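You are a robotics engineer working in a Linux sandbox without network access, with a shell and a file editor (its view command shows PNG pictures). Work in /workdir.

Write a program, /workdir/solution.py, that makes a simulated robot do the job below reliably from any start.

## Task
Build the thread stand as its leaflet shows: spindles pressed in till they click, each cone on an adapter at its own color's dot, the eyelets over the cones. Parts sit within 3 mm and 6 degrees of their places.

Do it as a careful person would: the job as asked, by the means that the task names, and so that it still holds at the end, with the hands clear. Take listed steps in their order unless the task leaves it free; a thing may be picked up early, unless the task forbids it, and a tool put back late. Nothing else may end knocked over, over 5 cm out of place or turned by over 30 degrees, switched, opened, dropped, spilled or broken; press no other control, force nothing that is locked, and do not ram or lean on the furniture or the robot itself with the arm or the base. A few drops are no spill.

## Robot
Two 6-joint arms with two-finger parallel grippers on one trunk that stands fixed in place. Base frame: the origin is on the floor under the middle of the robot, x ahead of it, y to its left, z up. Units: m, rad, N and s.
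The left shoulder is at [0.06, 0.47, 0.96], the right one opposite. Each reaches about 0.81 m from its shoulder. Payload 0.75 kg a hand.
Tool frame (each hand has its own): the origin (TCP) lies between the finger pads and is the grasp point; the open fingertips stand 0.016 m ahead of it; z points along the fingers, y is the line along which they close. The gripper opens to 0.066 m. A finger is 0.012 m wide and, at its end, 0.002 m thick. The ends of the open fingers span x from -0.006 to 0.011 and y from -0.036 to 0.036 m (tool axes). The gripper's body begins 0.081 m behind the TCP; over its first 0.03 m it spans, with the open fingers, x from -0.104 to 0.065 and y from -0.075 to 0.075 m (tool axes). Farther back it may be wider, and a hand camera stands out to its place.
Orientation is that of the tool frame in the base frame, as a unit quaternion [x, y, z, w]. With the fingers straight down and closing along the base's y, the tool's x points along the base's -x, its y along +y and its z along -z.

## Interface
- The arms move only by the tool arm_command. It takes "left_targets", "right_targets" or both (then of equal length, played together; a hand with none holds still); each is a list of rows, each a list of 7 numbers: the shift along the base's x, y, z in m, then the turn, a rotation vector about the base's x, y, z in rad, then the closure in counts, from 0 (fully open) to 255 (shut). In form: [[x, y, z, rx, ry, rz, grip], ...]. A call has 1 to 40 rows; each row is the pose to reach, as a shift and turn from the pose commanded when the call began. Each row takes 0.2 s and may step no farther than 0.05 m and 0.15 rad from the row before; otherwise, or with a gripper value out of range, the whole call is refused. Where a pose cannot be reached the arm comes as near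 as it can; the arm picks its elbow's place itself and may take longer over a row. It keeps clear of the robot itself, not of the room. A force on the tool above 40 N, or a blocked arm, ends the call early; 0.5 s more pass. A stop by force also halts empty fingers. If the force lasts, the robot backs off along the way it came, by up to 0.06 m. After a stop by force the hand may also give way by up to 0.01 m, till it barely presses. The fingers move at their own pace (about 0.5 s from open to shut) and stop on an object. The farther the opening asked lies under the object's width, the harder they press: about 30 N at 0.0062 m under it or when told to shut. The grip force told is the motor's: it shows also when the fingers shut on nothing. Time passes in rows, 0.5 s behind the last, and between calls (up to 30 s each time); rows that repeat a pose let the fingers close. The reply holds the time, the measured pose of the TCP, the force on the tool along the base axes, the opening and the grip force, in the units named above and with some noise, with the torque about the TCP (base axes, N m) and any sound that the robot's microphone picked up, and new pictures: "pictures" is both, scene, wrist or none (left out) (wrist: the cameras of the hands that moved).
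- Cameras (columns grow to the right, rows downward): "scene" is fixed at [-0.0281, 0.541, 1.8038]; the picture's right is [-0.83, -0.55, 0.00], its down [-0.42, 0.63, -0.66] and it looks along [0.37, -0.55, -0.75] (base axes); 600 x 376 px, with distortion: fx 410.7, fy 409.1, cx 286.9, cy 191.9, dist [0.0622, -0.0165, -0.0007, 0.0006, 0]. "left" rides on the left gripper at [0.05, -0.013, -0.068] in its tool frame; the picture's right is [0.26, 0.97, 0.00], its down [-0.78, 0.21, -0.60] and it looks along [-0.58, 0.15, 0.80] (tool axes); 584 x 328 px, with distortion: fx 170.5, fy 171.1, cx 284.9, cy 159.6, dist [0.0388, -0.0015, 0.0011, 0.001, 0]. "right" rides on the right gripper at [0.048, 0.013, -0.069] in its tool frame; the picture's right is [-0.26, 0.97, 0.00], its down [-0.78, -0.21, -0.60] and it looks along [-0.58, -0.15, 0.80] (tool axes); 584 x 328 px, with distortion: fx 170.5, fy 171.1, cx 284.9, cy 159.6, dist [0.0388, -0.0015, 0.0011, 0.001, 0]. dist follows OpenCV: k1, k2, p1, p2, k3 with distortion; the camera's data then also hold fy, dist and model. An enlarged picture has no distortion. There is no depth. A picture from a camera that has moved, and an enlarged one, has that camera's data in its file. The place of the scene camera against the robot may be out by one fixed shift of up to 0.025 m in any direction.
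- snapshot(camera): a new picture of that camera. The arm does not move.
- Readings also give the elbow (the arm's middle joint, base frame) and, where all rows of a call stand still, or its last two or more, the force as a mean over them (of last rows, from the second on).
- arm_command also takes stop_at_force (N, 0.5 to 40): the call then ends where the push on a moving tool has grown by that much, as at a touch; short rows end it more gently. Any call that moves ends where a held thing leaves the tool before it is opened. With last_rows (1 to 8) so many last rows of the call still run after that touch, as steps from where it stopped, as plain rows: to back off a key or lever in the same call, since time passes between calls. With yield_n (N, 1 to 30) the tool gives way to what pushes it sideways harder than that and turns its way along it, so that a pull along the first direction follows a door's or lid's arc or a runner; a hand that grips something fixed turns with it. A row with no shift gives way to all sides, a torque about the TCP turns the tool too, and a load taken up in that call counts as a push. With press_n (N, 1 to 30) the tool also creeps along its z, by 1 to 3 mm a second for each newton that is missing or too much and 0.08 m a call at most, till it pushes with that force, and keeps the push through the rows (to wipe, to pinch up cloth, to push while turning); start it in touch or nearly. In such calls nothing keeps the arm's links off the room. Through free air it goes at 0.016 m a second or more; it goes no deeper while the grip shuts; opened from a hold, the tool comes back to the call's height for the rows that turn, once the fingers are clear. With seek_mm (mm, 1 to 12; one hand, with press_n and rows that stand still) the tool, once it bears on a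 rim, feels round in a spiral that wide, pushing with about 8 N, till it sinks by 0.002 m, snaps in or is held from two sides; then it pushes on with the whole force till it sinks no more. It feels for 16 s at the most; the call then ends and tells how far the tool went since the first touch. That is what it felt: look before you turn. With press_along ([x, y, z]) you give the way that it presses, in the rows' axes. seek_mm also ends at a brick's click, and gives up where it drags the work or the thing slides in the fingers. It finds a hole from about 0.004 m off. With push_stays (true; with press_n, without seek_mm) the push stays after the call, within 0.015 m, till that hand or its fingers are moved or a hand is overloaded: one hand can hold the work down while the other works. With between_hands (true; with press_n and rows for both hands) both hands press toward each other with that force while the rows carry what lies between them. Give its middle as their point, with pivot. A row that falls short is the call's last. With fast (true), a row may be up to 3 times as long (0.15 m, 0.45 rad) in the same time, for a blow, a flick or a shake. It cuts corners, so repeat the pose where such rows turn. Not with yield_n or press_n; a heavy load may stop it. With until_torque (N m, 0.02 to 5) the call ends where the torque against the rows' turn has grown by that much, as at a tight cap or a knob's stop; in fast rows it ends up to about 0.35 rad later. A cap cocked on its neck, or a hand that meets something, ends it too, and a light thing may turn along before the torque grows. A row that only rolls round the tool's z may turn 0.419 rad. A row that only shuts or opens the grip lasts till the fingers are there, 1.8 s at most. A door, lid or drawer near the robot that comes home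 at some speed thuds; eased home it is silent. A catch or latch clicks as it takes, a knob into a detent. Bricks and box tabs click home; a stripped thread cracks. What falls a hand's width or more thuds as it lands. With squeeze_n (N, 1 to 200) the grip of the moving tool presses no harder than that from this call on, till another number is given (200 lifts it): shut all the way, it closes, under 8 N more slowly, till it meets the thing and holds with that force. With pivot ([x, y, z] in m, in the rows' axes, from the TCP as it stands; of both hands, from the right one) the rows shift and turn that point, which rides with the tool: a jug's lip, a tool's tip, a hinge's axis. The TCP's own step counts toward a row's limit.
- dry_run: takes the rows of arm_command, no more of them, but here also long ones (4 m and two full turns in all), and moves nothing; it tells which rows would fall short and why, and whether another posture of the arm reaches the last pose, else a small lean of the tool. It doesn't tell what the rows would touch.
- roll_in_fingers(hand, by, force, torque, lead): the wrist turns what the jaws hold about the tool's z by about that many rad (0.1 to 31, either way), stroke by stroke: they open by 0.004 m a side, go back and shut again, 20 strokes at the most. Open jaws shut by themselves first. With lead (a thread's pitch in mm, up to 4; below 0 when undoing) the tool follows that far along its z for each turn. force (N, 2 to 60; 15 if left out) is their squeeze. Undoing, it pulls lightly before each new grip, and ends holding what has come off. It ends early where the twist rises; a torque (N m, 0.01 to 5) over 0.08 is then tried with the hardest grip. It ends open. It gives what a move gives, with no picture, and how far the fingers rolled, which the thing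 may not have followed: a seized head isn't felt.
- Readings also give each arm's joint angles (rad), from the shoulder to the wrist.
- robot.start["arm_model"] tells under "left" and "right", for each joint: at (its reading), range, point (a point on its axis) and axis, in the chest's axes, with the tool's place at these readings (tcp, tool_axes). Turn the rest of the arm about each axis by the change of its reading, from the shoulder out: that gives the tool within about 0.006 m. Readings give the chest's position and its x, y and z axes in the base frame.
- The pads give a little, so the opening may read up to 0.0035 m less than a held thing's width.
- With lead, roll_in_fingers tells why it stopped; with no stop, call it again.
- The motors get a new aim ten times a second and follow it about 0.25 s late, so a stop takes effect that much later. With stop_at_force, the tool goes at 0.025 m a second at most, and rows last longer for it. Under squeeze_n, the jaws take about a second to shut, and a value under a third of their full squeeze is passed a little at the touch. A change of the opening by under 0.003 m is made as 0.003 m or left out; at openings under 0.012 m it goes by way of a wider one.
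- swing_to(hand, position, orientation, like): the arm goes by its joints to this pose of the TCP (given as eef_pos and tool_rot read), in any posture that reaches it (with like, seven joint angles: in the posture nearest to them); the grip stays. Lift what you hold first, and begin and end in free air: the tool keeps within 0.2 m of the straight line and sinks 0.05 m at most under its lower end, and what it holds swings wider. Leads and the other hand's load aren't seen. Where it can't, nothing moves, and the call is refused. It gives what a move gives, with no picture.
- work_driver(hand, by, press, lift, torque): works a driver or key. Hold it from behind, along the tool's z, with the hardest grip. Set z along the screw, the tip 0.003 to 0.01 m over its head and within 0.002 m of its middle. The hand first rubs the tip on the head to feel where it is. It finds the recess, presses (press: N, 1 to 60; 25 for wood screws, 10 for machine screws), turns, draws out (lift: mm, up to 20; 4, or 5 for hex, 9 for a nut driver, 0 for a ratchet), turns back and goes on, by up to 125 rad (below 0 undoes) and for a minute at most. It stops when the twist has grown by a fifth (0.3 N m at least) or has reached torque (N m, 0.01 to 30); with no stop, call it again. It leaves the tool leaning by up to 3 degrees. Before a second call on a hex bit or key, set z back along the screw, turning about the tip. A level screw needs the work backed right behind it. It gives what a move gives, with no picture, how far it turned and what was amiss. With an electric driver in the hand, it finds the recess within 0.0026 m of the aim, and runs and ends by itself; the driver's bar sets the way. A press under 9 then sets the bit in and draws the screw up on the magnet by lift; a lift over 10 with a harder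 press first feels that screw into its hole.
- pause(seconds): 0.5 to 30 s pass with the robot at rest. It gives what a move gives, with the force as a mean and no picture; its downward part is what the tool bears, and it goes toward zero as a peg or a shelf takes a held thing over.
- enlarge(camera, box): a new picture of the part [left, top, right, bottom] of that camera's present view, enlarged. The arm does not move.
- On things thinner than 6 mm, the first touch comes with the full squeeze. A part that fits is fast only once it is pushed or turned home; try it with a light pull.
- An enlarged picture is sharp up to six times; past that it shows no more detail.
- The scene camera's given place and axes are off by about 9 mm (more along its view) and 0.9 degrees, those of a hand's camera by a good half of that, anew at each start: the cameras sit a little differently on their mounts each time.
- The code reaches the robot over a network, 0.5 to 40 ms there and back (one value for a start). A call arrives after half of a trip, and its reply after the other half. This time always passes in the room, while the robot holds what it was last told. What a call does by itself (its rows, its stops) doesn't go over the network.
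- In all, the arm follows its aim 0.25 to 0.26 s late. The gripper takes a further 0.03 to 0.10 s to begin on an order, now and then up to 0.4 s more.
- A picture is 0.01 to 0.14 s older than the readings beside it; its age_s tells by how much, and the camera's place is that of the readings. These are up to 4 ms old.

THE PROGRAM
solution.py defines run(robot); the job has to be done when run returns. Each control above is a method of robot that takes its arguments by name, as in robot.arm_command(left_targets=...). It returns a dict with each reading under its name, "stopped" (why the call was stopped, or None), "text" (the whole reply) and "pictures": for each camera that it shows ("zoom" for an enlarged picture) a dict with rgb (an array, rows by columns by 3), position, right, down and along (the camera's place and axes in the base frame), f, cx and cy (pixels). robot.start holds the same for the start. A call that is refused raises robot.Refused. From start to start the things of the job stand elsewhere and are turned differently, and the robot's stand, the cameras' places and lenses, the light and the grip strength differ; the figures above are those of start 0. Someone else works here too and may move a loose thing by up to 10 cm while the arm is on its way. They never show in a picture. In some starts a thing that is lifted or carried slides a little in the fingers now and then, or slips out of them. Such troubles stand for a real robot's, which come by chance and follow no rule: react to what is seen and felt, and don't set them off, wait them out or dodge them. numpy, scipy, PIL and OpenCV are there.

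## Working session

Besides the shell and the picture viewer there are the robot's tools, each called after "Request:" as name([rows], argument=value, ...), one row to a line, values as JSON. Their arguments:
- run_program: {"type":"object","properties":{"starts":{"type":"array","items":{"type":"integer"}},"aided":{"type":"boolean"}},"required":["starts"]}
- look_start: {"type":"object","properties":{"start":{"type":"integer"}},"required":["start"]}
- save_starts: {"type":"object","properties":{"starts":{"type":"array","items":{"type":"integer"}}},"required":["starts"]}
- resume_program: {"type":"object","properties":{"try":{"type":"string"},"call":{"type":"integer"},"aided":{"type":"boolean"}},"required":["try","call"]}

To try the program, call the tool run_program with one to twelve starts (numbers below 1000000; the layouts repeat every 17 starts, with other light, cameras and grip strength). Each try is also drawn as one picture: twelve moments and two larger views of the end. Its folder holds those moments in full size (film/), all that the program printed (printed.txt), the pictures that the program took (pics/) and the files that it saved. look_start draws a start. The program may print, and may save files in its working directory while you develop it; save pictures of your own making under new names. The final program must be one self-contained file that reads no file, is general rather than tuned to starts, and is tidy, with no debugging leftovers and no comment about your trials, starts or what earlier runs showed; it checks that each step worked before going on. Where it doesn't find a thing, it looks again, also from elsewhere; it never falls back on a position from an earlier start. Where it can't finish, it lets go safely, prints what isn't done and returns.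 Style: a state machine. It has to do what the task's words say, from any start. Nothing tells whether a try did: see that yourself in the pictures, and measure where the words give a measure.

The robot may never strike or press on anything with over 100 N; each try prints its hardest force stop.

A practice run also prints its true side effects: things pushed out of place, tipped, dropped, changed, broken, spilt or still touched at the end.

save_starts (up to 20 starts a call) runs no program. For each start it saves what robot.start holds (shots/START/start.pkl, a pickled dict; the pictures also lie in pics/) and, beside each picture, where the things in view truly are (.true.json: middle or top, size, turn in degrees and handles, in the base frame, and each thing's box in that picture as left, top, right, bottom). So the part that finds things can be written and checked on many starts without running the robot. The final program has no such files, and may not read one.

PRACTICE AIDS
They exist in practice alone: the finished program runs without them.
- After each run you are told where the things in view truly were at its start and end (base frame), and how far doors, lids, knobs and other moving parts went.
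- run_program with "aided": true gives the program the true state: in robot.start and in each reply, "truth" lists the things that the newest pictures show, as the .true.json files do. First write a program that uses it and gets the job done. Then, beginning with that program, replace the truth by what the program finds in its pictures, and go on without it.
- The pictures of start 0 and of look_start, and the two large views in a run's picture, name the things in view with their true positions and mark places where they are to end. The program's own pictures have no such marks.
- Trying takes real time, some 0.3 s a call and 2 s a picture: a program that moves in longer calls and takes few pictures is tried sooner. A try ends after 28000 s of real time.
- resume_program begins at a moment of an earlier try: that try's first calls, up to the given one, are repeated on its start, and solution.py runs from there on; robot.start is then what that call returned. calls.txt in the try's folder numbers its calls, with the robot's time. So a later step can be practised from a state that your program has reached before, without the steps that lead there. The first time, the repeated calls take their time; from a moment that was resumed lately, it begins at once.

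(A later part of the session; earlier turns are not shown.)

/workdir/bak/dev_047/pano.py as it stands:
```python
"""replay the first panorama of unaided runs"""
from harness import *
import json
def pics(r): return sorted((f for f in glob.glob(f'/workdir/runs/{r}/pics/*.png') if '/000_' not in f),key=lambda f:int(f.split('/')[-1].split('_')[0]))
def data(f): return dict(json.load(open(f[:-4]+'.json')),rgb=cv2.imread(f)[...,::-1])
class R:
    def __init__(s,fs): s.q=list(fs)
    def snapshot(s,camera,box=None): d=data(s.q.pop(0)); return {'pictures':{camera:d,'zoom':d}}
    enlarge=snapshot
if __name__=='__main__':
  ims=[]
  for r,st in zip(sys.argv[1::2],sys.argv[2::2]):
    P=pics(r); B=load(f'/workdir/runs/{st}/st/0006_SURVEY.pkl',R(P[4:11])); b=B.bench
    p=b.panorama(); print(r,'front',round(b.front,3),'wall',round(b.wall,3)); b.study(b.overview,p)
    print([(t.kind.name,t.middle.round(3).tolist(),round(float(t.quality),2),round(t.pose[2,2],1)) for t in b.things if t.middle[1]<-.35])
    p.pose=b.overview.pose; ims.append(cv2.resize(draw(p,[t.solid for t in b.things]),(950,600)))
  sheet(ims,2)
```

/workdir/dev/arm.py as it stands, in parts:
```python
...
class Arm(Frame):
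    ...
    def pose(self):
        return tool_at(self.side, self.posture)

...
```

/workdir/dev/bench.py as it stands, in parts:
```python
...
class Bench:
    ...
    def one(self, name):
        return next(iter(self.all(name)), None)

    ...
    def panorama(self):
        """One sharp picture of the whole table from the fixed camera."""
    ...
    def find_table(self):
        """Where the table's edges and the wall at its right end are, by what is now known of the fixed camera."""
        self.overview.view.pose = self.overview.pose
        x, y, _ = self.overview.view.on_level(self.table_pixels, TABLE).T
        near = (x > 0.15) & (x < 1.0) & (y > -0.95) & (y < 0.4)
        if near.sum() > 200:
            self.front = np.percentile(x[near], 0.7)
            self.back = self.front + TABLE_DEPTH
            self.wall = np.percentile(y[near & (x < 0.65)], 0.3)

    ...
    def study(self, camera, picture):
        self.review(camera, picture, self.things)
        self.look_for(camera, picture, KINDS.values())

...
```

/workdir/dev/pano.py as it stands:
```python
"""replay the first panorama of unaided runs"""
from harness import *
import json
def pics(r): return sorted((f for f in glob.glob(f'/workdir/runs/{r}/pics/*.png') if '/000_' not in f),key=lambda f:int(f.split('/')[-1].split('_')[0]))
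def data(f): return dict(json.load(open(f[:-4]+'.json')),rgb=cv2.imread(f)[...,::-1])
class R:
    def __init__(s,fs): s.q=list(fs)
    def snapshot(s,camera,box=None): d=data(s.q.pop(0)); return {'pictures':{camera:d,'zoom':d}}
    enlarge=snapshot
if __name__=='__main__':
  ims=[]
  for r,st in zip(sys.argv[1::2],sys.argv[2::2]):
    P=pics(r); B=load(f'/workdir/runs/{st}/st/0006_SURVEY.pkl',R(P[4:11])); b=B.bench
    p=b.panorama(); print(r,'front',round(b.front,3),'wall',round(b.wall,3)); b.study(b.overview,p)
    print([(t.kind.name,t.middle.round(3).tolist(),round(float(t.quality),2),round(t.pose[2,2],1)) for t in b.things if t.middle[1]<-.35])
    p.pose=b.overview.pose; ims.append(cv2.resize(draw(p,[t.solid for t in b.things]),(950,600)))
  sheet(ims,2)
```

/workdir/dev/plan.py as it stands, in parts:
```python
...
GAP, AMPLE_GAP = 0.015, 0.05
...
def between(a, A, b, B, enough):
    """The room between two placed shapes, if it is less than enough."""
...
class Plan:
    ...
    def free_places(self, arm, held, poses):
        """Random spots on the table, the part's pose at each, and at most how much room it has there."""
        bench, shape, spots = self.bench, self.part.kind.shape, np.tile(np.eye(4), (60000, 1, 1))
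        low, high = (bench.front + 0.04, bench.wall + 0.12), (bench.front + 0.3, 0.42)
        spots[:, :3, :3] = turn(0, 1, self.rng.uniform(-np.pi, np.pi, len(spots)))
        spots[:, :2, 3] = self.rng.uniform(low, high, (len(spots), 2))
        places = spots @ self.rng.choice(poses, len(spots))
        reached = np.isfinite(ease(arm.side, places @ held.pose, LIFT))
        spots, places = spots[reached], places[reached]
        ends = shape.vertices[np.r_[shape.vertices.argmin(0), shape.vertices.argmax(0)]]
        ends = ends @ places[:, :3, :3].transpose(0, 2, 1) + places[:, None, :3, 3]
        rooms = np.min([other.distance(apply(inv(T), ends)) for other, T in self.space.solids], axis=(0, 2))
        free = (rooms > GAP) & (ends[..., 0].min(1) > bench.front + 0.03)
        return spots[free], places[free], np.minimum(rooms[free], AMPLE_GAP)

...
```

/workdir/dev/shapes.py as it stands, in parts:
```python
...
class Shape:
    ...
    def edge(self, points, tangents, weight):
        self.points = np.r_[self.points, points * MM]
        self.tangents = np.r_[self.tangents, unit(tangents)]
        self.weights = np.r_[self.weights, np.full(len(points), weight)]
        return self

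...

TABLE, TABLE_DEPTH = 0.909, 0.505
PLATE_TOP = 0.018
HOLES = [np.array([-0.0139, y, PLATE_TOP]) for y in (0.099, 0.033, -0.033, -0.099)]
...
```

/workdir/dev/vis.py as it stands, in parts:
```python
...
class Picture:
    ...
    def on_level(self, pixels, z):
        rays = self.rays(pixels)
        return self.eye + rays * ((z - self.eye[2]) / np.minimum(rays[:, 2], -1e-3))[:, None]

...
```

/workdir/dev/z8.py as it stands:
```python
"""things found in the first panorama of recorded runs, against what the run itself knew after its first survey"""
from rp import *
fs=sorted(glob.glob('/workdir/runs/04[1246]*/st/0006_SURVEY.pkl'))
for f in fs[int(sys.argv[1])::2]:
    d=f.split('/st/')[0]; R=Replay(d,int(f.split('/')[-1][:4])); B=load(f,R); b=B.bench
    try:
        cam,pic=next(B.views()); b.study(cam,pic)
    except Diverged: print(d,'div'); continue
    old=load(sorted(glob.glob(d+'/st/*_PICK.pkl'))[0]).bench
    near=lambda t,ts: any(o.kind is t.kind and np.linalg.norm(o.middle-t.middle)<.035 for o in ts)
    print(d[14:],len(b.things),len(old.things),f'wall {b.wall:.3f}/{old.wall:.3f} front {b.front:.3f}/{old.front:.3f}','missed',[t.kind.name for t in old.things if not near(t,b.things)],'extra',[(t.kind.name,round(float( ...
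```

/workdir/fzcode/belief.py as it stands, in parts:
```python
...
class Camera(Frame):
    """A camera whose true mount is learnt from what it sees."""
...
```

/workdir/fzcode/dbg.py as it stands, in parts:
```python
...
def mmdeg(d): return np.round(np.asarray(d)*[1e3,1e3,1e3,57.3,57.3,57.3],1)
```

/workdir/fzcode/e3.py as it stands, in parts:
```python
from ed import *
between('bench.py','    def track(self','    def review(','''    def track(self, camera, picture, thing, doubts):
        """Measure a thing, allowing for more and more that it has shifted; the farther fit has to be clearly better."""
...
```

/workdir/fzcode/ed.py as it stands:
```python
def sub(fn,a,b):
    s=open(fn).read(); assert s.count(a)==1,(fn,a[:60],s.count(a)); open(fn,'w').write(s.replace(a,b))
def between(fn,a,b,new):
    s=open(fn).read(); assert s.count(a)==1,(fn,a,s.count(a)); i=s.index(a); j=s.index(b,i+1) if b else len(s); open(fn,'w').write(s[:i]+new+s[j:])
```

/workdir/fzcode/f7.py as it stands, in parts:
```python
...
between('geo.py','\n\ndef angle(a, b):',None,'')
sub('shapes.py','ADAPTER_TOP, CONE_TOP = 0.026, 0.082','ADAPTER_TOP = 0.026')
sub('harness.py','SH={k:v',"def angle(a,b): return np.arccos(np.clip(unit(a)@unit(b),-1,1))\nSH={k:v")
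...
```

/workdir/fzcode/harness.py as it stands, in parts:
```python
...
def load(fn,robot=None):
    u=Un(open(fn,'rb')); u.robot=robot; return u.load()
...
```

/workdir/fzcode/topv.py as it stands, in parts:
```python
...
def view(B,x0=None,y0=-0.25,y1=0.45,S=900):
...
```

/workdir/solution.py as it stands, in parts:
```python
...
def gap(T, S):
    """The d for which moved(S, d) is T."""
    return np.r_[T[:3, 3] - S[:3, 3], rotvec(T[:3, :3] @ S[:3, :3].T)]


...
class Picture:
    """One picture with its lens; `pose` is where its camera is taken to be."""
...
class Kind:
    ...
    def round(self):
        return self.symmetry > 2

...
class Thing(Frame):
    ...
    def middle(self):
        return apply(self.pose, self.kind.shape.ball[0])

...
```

View /workdir/v/a.png

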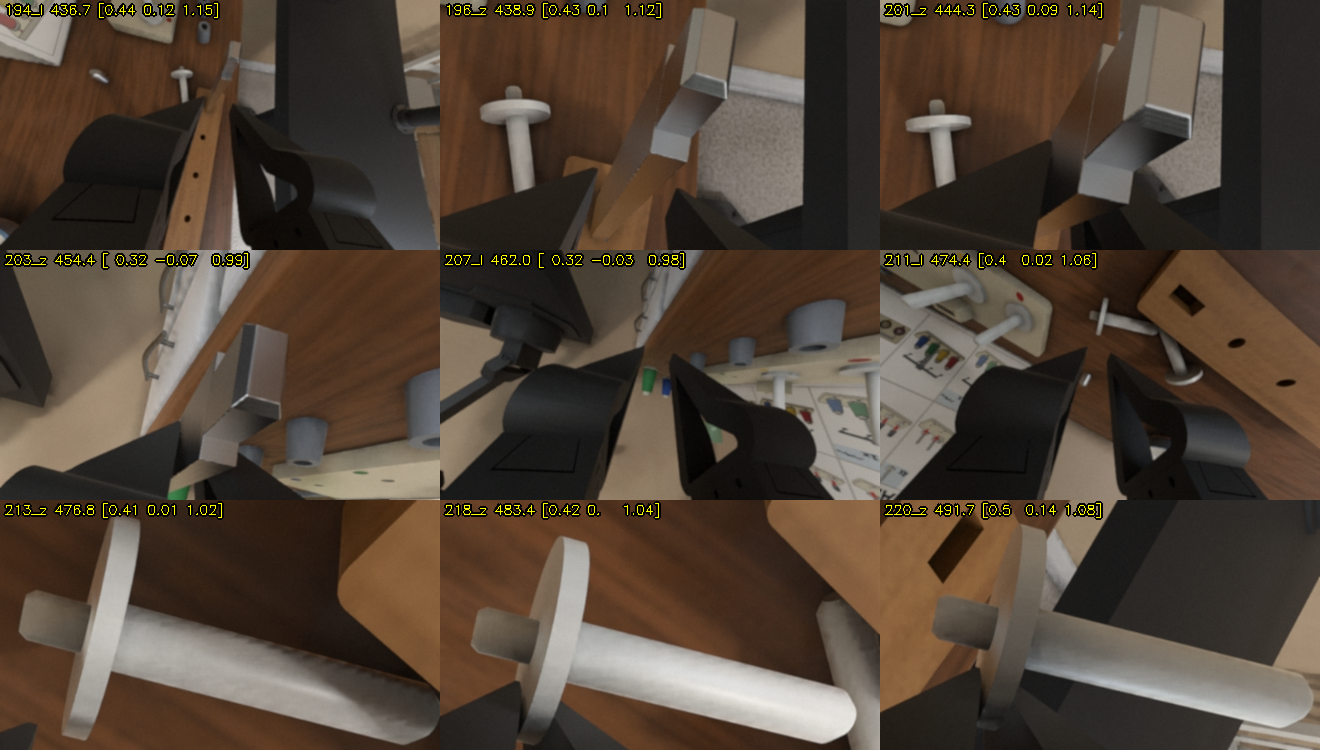

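```bash
cd /workdir/dev; cat > z11.py <<'E'
from harness import *
rows=[]
BAR_X={0:.05,1:.05,2:.05,3:0,4:.05,5:.1,6:0,7:.05,8:0,9:.1,10:0,11:.05,12:.1,13:.05,14:0,15:0,16:0}
for d in sorted(glob.glob('/workdir/runs/0[34]*_start*')):
    fs=sorted(glob.glob(d+'/st/*_NEXT_STEP.pkl'))
    if len(fs)<2: continue
    try:
        out=[]
        for f in (fs[0],fs[-1]):
            b=load(f).bench; v=b.overview.view; v.pose=b.overview.pose; e=v.eye
            for th in (0,.03):
                x,y,_=v.on_level(b.table_pixels,TABLE-th).T; near=(x>.15)&(x<1)&(y>-.95)&(y<.4); out.append(np.percentile(x[near],.7))
    except Exception as ex: continue
    n=int(d.split('start')[1]); o=BAR_X[n%17]
    rows.append((n,(.3+o-e[0])/(e[2]-TABLE),*((np.array(out)-o)*1e3)))
rows=np.array(rows); rows=rows[np.argsort(rows[:,1])]; print(len(rows)); print(rows[::6]); print(rows[-8:])
print(np.polyfit(rows[:,1],rows[:,2],1),np.polyfit(rows[:,1],rows[:,4],1)); print(np.percentile(rows[:,2:],(0,5,50,95,100),axis=0))
E
python z11.py; python - <<'E'
from pano import *
r='047_start619'; P=pics(r); print([p.split('/')[-1] for p in P[:14]])
B=load('/workdir/runs/044_start500/st/0006_SURVEY.pkl',R(P[4:11])); b=B.bench
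class RR(R):
    start={'pictures':{'scene':data(P[4])}}
b.overview=Camera(b.belief,RR(P[4:11]),'scene')
p=b.panorama(); print(b.front,b.wall,b.overview.pose[:3,3]); b.study(b.overview,p); b.find_table(); print(b.front,b.wall,b.one('base') and b.one('base').middle,len(b.things))
v=b.overview.view
for th in (0,.02,.03,.04):
    x,y,_=v.on_level(b.table_pixels,TABLE-th).T; near=(x>.15)&(x<1)&(y>-.95)&(y<.4); print(th,np.percentile(x[near],.7))
E
```

```text
25
[[511.     0.15 306.16 311.13 308.16 313.04]
 [509.     0.25 300.36 307.98 299.73 307.36]
 [413.     0.39 291.34 302.84 291.95 303.39]
 [415.     0.58 284.95 301.66 286.24 302.99]
 [414.     0.82 281.04 305.04 283.61 307.41]]
[[502.     0.5  293.96 308.7  294.3  309.02]
 [415.     0.58 284.95 301.66 286.24 302.99]
 [510.     0.66 286.98 306.33 287.84 307.19]
 [507.     0.68 285.71 305.54 286.9  306.66]
 [503.     0.7  288.47 309.08 286.7  307.31]
 [411.     0.71 285.09 305.72 285.65 306.3 ]
 [412.     0.79 280.34 303.1  277.49 300.14]
 [414.     0.82 281.04 305.04 283.61 307.41]]
[-33.29 308.73] [-34.7  309.87]
[[280.34 300.51 277.49 300.14]
 [281.82 301.9  284.02 302.78]
 [295.94 307.61 297.36 307.36]
 [305.8  311.63 307.96 313.05]
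 [306.16 311.76 308.21 313.81]]
['001_left.png', '002_zoom.png', '005_right.png', '006_zoom.png', '008_scene.png', '009_zoom.png', '010_zoom.png', '011_zoom.png', '012_zoom.png', '013_zoom.png', '014_zoom.png', '018_zoom.png', '019_left.png', '023_zoom.png']
0.3801254595089937 -0.7570301737293886 [-1.1   2.18  1.68]
0.36810490319242917 -0.8037556511317949 None 7
0 0.36810490319242917
0.02 0.4049559218543939
0.03 0.4232763108969007
0.04 0.442007515128569
```

```bash
cd /workdir/dev; python - <<'E'
from ed import *
sub('shapes.py','TABLE, TABLE_DEPTH = 0.909, 0.505\n','TABLE, TABLE_DEPTH, TABLE_THICKNESS = 0.909, 0.505, 0.034\n')
between('bench.py','''        self.overview.view.pose = self.overview.pose
        x, y, _ = self.overview.view''','''            self.back = self.front + TABLE_DEPTH''','''        view = self.overview.view
        view.pose = self.overview.pose
        x, y, _ = view.on_level(self.table_pixels, TABLE).T
        near = (x > 0.15) & (x < 1.0) & (y > -0.95) & (y < 0.4)
        if near.sum() > 200:
            # The top's front face is of the same wood, so the nearest of these pixels show its lower edge.
            lower = view.on_level(self.table_pixels[near], TABLE - TABLE_THICKNESS)
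            self.front = np.percentile(lower[:, 0], 0.7) - 0.013
''')
sub('plan.py','''        free = (rooms > GAP) & (ends[..., 0].min(1) > bench.front + 0.03)
''','''        rooms = np.minimum(rooms, 0.4 * (ends[..., 0].min(1) - bench.front))
        free = rooms > GAP
''')
E
sed -n '/def find_table/,/def in_view/p' bench.py; awk 'length>120' bench.py plan.py shapes.py
(python z8.py 0 > /tmp/b0 2>&1 &  python z8.py 1 > /tmp/b1 2>&1; wait); sort /tmp/b0 /tmp/b1; cp sol_dev.py ../solution.py
```

```text
    def find_table(self):
        """Where the table's edges and the wall at its right end are, by what is now known of the fixed camera."""
        view = self.overview.view
        view.pose = self.overview.pose
        x, y, _ = view.on_level(self.table_pixels, TABLE).T
        near = (x > 0.15) & (x < 1.0) & (y > -0.95) & (y < 0.4)
        if near.sum() > 200:
            # The top's front face is of the same wood, so the nearest of these pixels show its lower edge.
            lower = view.on_level(self.table_pixels[near], TABLE - TABLE_THICKNESS)
            self.front = np.percentile(lower[:, 0], 0.7) - 0.013
            self.back = self.front + TABLE_DEPTH
            self.wall = np.percentile(y[near & (x < 0.65)], 0.3)

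    def in_view(self, camera, picture, thing):
041_start403 21 21 wall -0.676/-0.671 front 0.402/0.398 missed [] extra []
041_start404 21 21 wall -0.675/-0.626 front 0.355/0.365 missed [] extra []
041_start407 21 21 wall -0.680/-0.680 front 0.316/0.301 missed [] extra []
041_start408 21 21 wall -0.699/-0.689 front 0.322/0.313 missed ['vase', 'red cone', 'bar'] extra [('vase', 0.54), ('red cone', 0.64), ('bar', 0.63)]
041_start409 20 21 wall -0.649/-0.658 front 0.334/0.348 missed ['thimble'] extra []
042_start409 20 21 wall -0.649/-0.634 front 0.335/0.356 missed ['thimble'] extra []
042_start410 20 21 wall -0.639/-0.637 front 0.351/0.345 missed ['thimble'] extra []
042_start411 20 21 wall -0.640/-0.625 front 0.285/0.285 missed ['spindle', 'red cone'] extra [('red cone', 0.35)]
042_start412 20 20 wall -0.619/-0.625 front 0.355/0.330 missed [] extra []
042_start413 21 21 wall -0.630/-0.638 front 0.395/0.391 missed [] extra []
042_start414 21 21 wall -0.719/-0.728 front 0.284/0.281 missed [] extra []
042_start416 20 21 wall -0.687/-0.685 front 0.294/0.297 missed ['thimble'] extra []
042_start426 21 21 wall -0.635/-0.634 front 0.318/0.346 missed ['blue cone'] extra [('blue cone', 0.66)]
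042_start443 21 21 wall -0.632/-0.627 front 0.334/0.356 missed [] extra []
044_start500 21 21 wall -0.637/-0.642 front 0.353/0.349 missed [] extra []
044_start501 21 21 wall -0.683/-0.679 front 0.300/0.300 missed [] extra []
044_start502 21 21 wall -0.622/-0.624 front 0.404/0.394 missed [] extra []
044_start503 21 21 wall -0.721/-0.735 front 0.301/0.288 missed [] extra []
044_start504 21 21 wall -0.641/-0.635 front 0.359/0.349 missed [] extra []
044_start505 21 21 wall -0.671/-0.675 front 0.394/0.395 missed [] extra []
044_start506 21 21 wall -0.680/-0.686 front 0.342/0.342 missed [] extra []
044_start507 20 21 wall -0.660/-0.682 front 0.297/0.286 missed ['blue cone'] extra []
044_start508 19 21 wall -0.656/-0.634 front 0.303/0.301 missed ['thimble', 'spindle'] extra []
044_start509 21 21 wall -0.680/-0.682 front 0.284/0.300 missed [] extra []
044_start510 21 21 wall -0.679/-0.685 front 0.343/0.337 missed [] extra []
044_start511 21 21 wall -0.623/-0.631 front 0.349/0.356 missed [] extra []
046_start601 21 20 wall -0.712/-0.625 front 0.292/0.297 missed [] extra [('blue cone', 0.69)]
046_start607 21 21 wall -0.702/-0.677 front 0.391/0.401 missed [] extra []
```

Request:
run_program(starts=[619,174,185], aided=true)

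```text
start 619: the program ran to its end; ended at 1312 s after 681 calls; force stops 0; side effects: threads rack tipped; picture: runs/048_start619/film.png
truly, at the start (base frame, m): thread stand base middle [0.534, -0.19, 0.928], turned -93.0 degrees; red thread cone middle [0.426, -0.5, 0.95], turned -23.0 degrees; cone adapter middle [0.438, -0.142, 0.922], turned 59.0 degrees; yellow thread cone middle [0.487, -0.384, 0.95], turned -16.0 degrees; cone adapter middle [0.432, -0.213, 0.922], turned 114.0 degrees; green thread cone middle [0.402, -0.413, 0.95], turned 25.0 degrees; cone adapter middle [0.437, -0.293, 0.922], turned 73.0 degrees; blue thread cone middle [0.509, -0.528, 0.95], turned -156.0 degrees; flat mast middle [0.412, 0.06, 0.994], turned -96.0 degrees; thread guide bar middle [0.586, -0.445, 0.917], turned -90.0 degrees; cone spindle middle [0.482, 0.316, 0.922], turned 12.0 degrees; cone spindle middle [0.43, 0.229, 0.963], turned -96.0 degrees; cone spindle middle [0.459, 0.1, 0.922], turned -46.0 degrees; cone spindle middle [0.458, 0.032, 0.922], turned 146.0 degrees; spindle rack middle [0.424, 0.177, 0.923], turned -96.0 degrees; spool of red thread middle [0.53, 0.11, 0.93], turned 90.0 degrees
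truly, at the end (base frame, m): thread stand base middle [0.534, -0.19, 0.928], turned -93.0 degrees; cone adapter middle [0.443, -0.07, 0.922], turned 38.0 degrees; red thread cone middle [0.426, -0.5, 0.95], turned -23.0 degrees; cone adapter middle [0.438, -0.142, 0.922], turned 59.0 degrees; yellow thread cone middle [0.487, -0.384, 0.95], turned -16.0 degrees; cone adapter middle [0.432, -0.213, 0.922], turned 114.0 degrees; green thread cone middle [0.402, -0.413, 0.95], turned 25.0 degrees; cone adapter middle [0.437, -0.293, 0.922], turned 73.0 degrees; blue thread cone middle [0.509, -0.528, 0.95], turned -156.0 degrees; flat mast middle [0.491, 0.072, 0.923], turned -102.0 degrees; thread guide bar middle [0.586, -0.445, 0.917], turned -90.0 degrees; cone spindle middle [0.519, -0.223, 0.954], turned -121.0 degrees; cone spindle middle [0.522, -0.157, 0.954], turned 76.0 degrees; cone spindle middle [0.525, -0.091, 0.954], turned 147.0 degrees; cone spindle middle [0.516, -0.288, 0.954], turned 77.0 degrees
truly, parts that move: spares drawer slides from 0 (shut) to 320 (open) mm: 0 at the start, 0 to 0 on the way, 0 at the end; glue drawer slides from 0 (shut) to 320 (open) mm: 0 at the start, 0 to 0 on the way, 0 at the end; odds drawer slides from 0 (shut) to 320 (open) mm: 0 at the start, 0 to 0 on the way, 0 at the end
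#35 pick: the spindle is not where it was
#71 pick: the fingers closed to 0.0 mm
#149 line_up: the spindle cannot be brought over its seat
#162 set_down: the right hand was stopped on its way
#172 set_down: the right hand was stopped
#234 pick: the spindle is not where it was
#271 pick: the fingers closed to 0.0 mm
#462 pick: the adapter is not where it was
#495 pick: the adapter is not where it was
#525 make_room: no adapter is within sight and reach
#551 make_room: no adapter is within sight and reach
#577 make_room: no adapter is within sight and reach
#603 make_room: no adapter is within sight and reach
#629 make_room: no adapter is within sight and reach
#655 make_room: no adapter is within sight and reach
#681 make_room: no adapter is within sight and reach
done 4 calls 681 wall 1971 cpu 411 rss 329

start 174: the program ran to its end; ended at 1102 s after 738 calls; force stops 0; side effects: none; picture: runs/048_start174/film.png
truly, at the start (base frame, m): thread stand base middle [0.528, -0.176, 0.928], turned -95.0 degrees; red thread cone middle [0.4, -0.44, 0.95], turned 140.0 degrees; cone adapter middle [0.423, -0.123, 0.922], turned 42.0 degrees; yellow thread cone middle [0.489, -0.404, 0.95], turned -149.0 degrees; cone adapter middle [0.41, -0.177, 0.922], turned -119.0 degrees; green thread cone middle [0.408, -0.351, 0.95], turned 59.0 degrees; cone adapter middle [0.416, -0.243, 0.922], turned -5.0 degrees; blue thread cone middle [0.482, -0.562, 0.95], turned 98.0 degrees; flat mast middle [0.505, 0.063, 0.994], turned -83.0 degrees; thread guide bar middle [0.587, -0.445, 0.917], turned -90.0 degrees; cone spindle middle [0.477, 0.289, 0.963], turned -83.0 degrees; cone spindle middle [0.45, 0.139, 0.922], turned -124.0 degrees;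 cone spindle middle [0.572, 0.151, 0.922], turned -20.0 degrees; cone spindle middle [0.433, 0.018, 0.922], turned -170.0 degrees; spindle rack middle [0.491, 0.18, 0.923], turned -83.0 degrees; thimble middle [0.59, 0.03, 0.92], turned 90.0 degrees
truly, at the end (base frame, m): thread stand base middle [0.528, -0.176, 0.928], turned -95.0 degrees; cone adapter middle [0.512, -0.207, 0.944], turned 160.0 degrees; red thread cone middle [0.522, -0.075, 0.972], turned -180.0 degrees; cone adapter middle [0.522, -0.076, 0.944], turned 22.0 degrees; yellow thread cone middle [0.517, -0.142, 0.972], turned -124.0 degrees; green thread cone middle [0.511, -0.206, 0.972], turned 70.0 degrees; blue thread cone middle [0.507, -0.273, 0.972], turned 168.0 degrees; flat mast middle [0.562, -0.179, 0.994], turned -95.0 degrees; thread guide bar middle [0.541, -0.177, 1.063], turned -95.0 degrees; cone spindle middle [0.506, -0.273, 0.954], turned -138.0 degrees; cone spindle middle [0.517, -0.142, 0.954], turned 156.0 degrees; cone spindle middle [0.512, -0.208, 0.954], turned -122.0 degrees; cone spindle middle [0.523, -0.076, 0.954], turned -125.0 degrees
truly, parts that move: glue drawer slides from 0 (shut) to 320 (open) mm: 0 at the start, 0 to 0 on the way, 0 at the end; spares drawer slides from 0 (shut) to 320 (open) mm: 0 at the start, 0 to 0 on the way, 0 at the end
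#287 pick: the adapter is not where it was
done 14 calls 738 wall 1917 cpu 237 rss 265

start 185: the program ran to its end; ended at 1027 s after 660 calls; force stops 0; side effects: none; picture: runs/048_start185/film.png
truly, at the start (base frame, m): thread stand base middle [0.499, -0.165, 0.928], turned -86.0 degrees; cone adapter middle [0.323, -0.042, 0.922], turned 101.0 degrees; red thread cone middle [0.34, -0.456, 0.95], turned 90.0 degrees; cone adapter middle [0.391, -0.149, 0.922], turned -56.0 degrees; yellow thread cone middle [0.458, -0.403, 0.95], turned -116.0 degrees; cone adapter middle [0.338, -0.178, 0.922], turned -75.0 degrees; green thread cone middle [0.362, -0.331, 0.95], turned -138.0 degrees; cone adapter middle [0.353, -0.243, 0.922], turned -165.0 degrees; blue thread cone middle [0.425, -0.495, 0.95], turned -72.0 degrees; flat mast middle [0.365, 0.025, 0.994], turned -92.0 degrees; thread guide bar middle [0.536, -0.445, 0.917], turned -90.0 degrees; cone spindle middle [0.424, 0.295, 0.922], turned 177.0 degrees; cone spindle middle [0.331, 0.212, 0.922], turned -159.0 degrees; cone spindle middle [0.308, 0.131, 0.922], turned 179.0 degrees; cone spindle middle [0.4, 0.017, 0.922], turned -138.0 degrees; spindle rack middle [0.369, 0.142, 0.923], turned -92.0 degrees
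truly, at the end (base frame, m): thread stand base middle [0.499, -0.165, 0.928], turned -86.0 degrees; cone adapter middle [0.491, -0.265, 0.944], turned -103.0 degrees; red thread cone middle [0.478, -0.066, 0.972], turned -146.0 degrees; cone adapter middle [0.478, -0.067, 0.944], turned -24.0 degrees; yellow thread cone middle [0.483, -0.132, 0.972], turned -97.0 degrees; cone adapter middle [0.483, -0.133, 0.944], turned -69.0 degrees; green thread cone middle [0.488, -0.198, 0.972], turned -134.0 degrees; blue thread cone middle [0.491, -0.264, 0.972], turned -53.0 degrees; flat mast middle [0.533, -0.163, 0.994], turned -86.0 degrees; thread guide bar middle [0.512, -0.164, 1.063], turned -86.0 degrees; cone spindle middle [0.478, -0.067, 0.954], turned 168.0 degrees; cone spindle middle [0.491, -0.265, 0.954], turned -132.0 degrees
truly, parts that move: spares drawer slides from 0 (shut) to 320 (open) mm: 0 at the start, 0 to 0 on the way, 0 at the end; glue drawer slides from 0 (shut) to 320 (open) mm: 0 at the start, 0 to 0 on the way, 0 at the end
#202 check_seat: the spindle is not home
done 14 calls 660 wall 1753 cpu 201 rss 271
```

```bash
cd /workdir; cp bak/solution_v5.py solution.py; cd dev; python lg.py 048_start619 0 540 | cut -c1-900; cat > z12.py <<'E'
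from harness import *
for f in sorted(glob.glob(f'/workdir/runs/{sys.argv[1]}/st/*.pkl')):
    n=int(f.split('/')[-1][:4])
    if n not in map(int,sys.argv[2:]) or 'PICK' not in f and 'SURVEY' not in f: continue
    B=load(f); b=B.bench
    print(f[-16:],f'front {b.front:.3f} wall {b.wall:.3f} cam',mmdeg(gap(b.overview.pose,Picture(pickle.load(open('/tmp/d.pkl','rb'))).pose)) if 0 else b.overview.pose[:3,3])
    print('   '+'; '.join(f"{t.kind.name} {t.middle.round(3).tolist()} q{t.quality:.2f}{' M%d'%t.misses if t.misses else ''}" for t in b.things))
E
ls ../runs/048_start619/st | grep -E "PICK|SURVEY" | tr '\n' ' '
```

```text
/workdir/runs/048_start619  | 0 CALIB
6 SURVE xlspin xlspin xlspin xlrack xlrack xlspin xlrack xlspin xlrack xlbar xradap xradap xradap xrthim xradap xrrack xradap xradap xrrack xrrack
32 PICK spindle R:h32 w11/25 l60 c1.0 t0 xrrack xrspin xrspin !! pick: the spindle is not where it was
35 RECOV
35 SURVE xsbase xsdish xsvase xsspin xsspin xsspin xsspoo xsadap xsadap xsdish xsvase xsspin xsspin xsspin xsspoo xsadap xsadap xsbase xsvase xsspin xsspin xsspin xsspoo xsadap xsadap xsbase xsdish xlrack xlrack xlspin xlspin xlthim xlrack xlspin xlspin xlthim xlrack xlspin xlthim xlrack xlspin xlrack xlspin xradap xradap xradap xradap xradap xradap xrspin xrspin xrrack xrspin xrspin xrleaf xrspin xrspin
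62 PICK spindle R:h36 w11/21 l-60 c3.1 t103 xrrack xrspin !! pick: the fingers closed to 0.0 mm
71 RECOV
73 SURVE xsbase xsdish xsspin xsspin xsspin xsspoo xsrack xsbase xsdish xsspin xsspin xsspin xsspoo xsadap xsrack xsdish xsspin xsspin xsspin xsspoo xsadap xsrack xsbase xlrack xlspin xlspin xldish xlspin xlspin xlspin xldish xlspin xlrack xlspin xldish xlspin xlrack xlspin xlrack xlspin xlthim xlrack xlspin xlspin xlrack xradap xradap xradap xradap xrrack xradap xradap xrrack xradap xradap xrrack xrrack
100 PICK spindle R:h27 w11/25 l60 c1.4 t102 xrspin | 111 LINE_ xrspin xrspin xsbase xsspin s10.4/2.8 10.4/2.8 18.4/7.0 12.2/5.4 11.2/5.1 14.6/1.6 13.9/1.3 12.7/2.2 13.4/3.0 11.3/3.8 11.0/4.5 10.9/4.4 11.1/4.0 11.2/3.5 11.1/2.1 11.1/1.9 18.2/6.1 19.2/4.1 !! line_up: the spindle cannot be brought over its seat
149 RECOV xsbase xsdish xsspin xsspin xsspin xsspoo xsrack xsbase xsdish xsspin xsspin xsspin xsspoo xsrack xsdish xsspin xsspin xsspin xsspoo xsrack xsbase xsthim xrspin xrspin | 161 SET_D <162 blocked (hand on something outside); the commanded pose is now the mea> !! set_down: the right hand was stopped on its way
162 RECOV xsbase xsadap xsthim xsspoo xsspin xsbase xsadap xsthim xsspoo xsspin xsadap xsthim xsspoo xsspin xsbase | 169 SET_D <172 blocked (hand on something outside); the commanded pose is now the mea> !! set_down: the right hand was stopped
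172 RECOV xsspin xsadap xsthim xsspoo xsspin xsspin xsadap xsthim xsspoo xsspin xsspin xsadap xsthim xsspoo xsspin xrspin | 181 SET_D xrspin
188 PICK spindle R:h19 w11/25 l60 c1.7 t102 xrspin | 197 LINE_ xrspin xsbase s25.4/0.8 25.5/0.8 11.9/1.4 14.3/2.6 14.1/1.0 14.0/1.7 14.2/1.6 14.0/2.1 11.2/2.1 4.4/0.5 | 218 PRESS P10:0.2 1.2/0.5 P15:0.2 1.1/0.6 P20:-0.3 1.1/0.6 <227 heard: snap> P24:1.1* | 230 CHECK 0.3/0.0
231 PICK spindle R:h44 w11/21 l75 c3.5 t0 xrspin xrspin !! pick: the spindle is not where it was
234 RECOV
234 SURVE xsbase xsmast xsadap xsthim xsspoo xsbase xsmast xsadap xsthim xsspoo xsmast xsadap xsthim xsspoo xsbase xsthim xlrack xlspin xlrack xlspin xlspin xladap xlthim xlrack xlspin xladap xlthim xlrack xladap xlthim xlrack xlspin xlrack xlspin xradap xradap xradap xradap xradap xradap xradap xradap xradap xradap xradap xradap xradap xradap xradap xradap xradap xradap xradap xradap xradap xradap xradap xradap xradap xradap xradap
262 PICK spindle L:h24 w11/25 l105 c0.9 t100 !! pick: the fingers closed to 0.0 mm
271 RECOV
275 SURVE xsbase xsdish xsmast xsspin xsspin xsspoo xsadap xsrack xsspin xsadap xsbase xsdish xsmast xsspin xsspin xsspoo xsadap xsrack xsspin xsadap xsdish xsmast xsspin xsspin xsspoo xsadap xsrack xsspin xsadap xsbase xldish xlspin xladap xlspin xlmast xladap xradap xradap xradap xradap xradap xradap xradap xradap xradap xrmast xradap xradap xradap xradap xradap xradap xradap xradap xradap
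302 PICK spindle L:h24 w11/25 l105 c0.9 t102 xlspin | 312 HAND_ xlspin R:h50 w11/25 l15 c1.4 t54 xrspin xrspin | 326 LINE_ xrspin xrspin xsbase xsspin s20.3/4.3 20.5/4.3 16.9/0.8 14.1/0.0 7.8/0.2 | 337 PRESS P10:0.5 1.2/0.2 <342 heard: snap> P15:1.1* | 345 CHECK 0.3/0.1
346 PICK spindle L:h24 w11/25 l105 c0.9 t102 xlspin | 357 HAND_ xlspin R:h50 w11/25 l15 c1.4 t59 xrspin | 371 LINE_ xrspin xrspin xsbase xsspin s26.4/2.0 26.5/2.0 15.7/1.0 13.1/0.8 13.7/2.0 14.1/1.3 12.8/1.3 13.4/0.6 10.1/0.8 4.1/0.1 | 392 PRESS P10:0.1 1.3/0.3 P15:0.4 1.1/0.4 <399 heard: snap> P20:0.9* | 402 CHECK 0.3/0.1
403 PICK spindle L:h18 w11/25 l-75 c1.2 t100 xlbar | 414 HAND_ R:h40 w11/25 l30 c1.0 t48 | 429 LINE_ xrspin xrspin xsbase xsspin s25.8/0.7 25.8/0.6 13.2/1.7 15.2/1.0 14.1/1.4 13.7/1.2 14.9/0.8 10.0/0.6 3.8/0.3 | 448 PRESS P10:0.2 1.2/0.6 P15:0.2 1.1/0.5 <455 heard: snap> P20:1.1* | 458 CHECK 0.3/0.1
459 PICK adapter | 459 MAKE_
459 PICK adapter R:h19 w22/36 l30 c1.3 t0 xradap xradap xradap !! pick: the adapter is not where it was
462 RECOV
465 SURVE xsbase xsdish xsmast xsspin xsspin xsspin xsspin xsspoo xsadap xsbase xsdish xsmast xsspin xsspin xsspin xsspin xsspoo xsadap xsdish xsmast xsspin xsspin xsspin xsspin xsspoo xsadap xsbase xlmast xlmast xlthim xlmast xradap xradap xradap xradap xradap xrmast xradap xradap xradap xrmast xrmast
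492 PICK adapter R:h18 w22/30 l-45 c2.1 t0 xradap xradap xradap xradap !! pick: the adapter is not where it was
495 RECOV
498 SURVE xsbase xsdish xsspin xsspin xsspin xsspoo xsadap xsmast xsbase xsdish xsspin xsspin xsspin xsspoo xsadap xsmast xsdish xsspin xsspin xsspin xsspoo xsadap xsmast xsbase xldish xladap xlthim xlspin xlspin xlspin xlspin xlspin xlspin xradap xradap xradap xradap xradap xradap
525 PICK adapter | 525 MAKE_ !! make_room: no adapter is within sight and reach
525 RECOV
525 SURVE xsbase xsdish xsmast xsspin xsspin xsspin xsspoo xsadap xsbase xsdish xsmast xsspin xsspin xsspin xsspoo xsadap xsdish xsmast xsspin xsspin xsspin xsspoo xsadap xsbase xlthim xlyell xryell xradap xryell xradap xryell xryell
0006_SURVEY.pkl 0032_PICK.pkl 0035_SURVEY.pkl 0062_PICK.pkl 0073_SURVEY.pkl 0100_PICK.pkl 0188_PICK.pkl 0231_PICK.pkl 0234_SURVEY.pkl 0262_PICK.pkl 0275_SURVEY.pkl 0302_PICK.pkl 0346_PICK.pkl 0403_PICK.pkl 0459_PICK.pkl 0465_SURVEY.pkl 0492_PICK.pkl 0498_SURVEY.pkl 0525_PICK.pkl 0525_SURVEY.pkl 0551_PICK.pkl 0551_SURVEY.pkl 0577_PICK.pkl 0577_SURVEY.pkl 0603_PICK.pkl 0603_SURVEY.pkl 0629_PICK.pkl 0629_SURVEY.pkl 0655_PICK.pkl 0655_SURVEY.pkl 0681_PICK.pkl 
```

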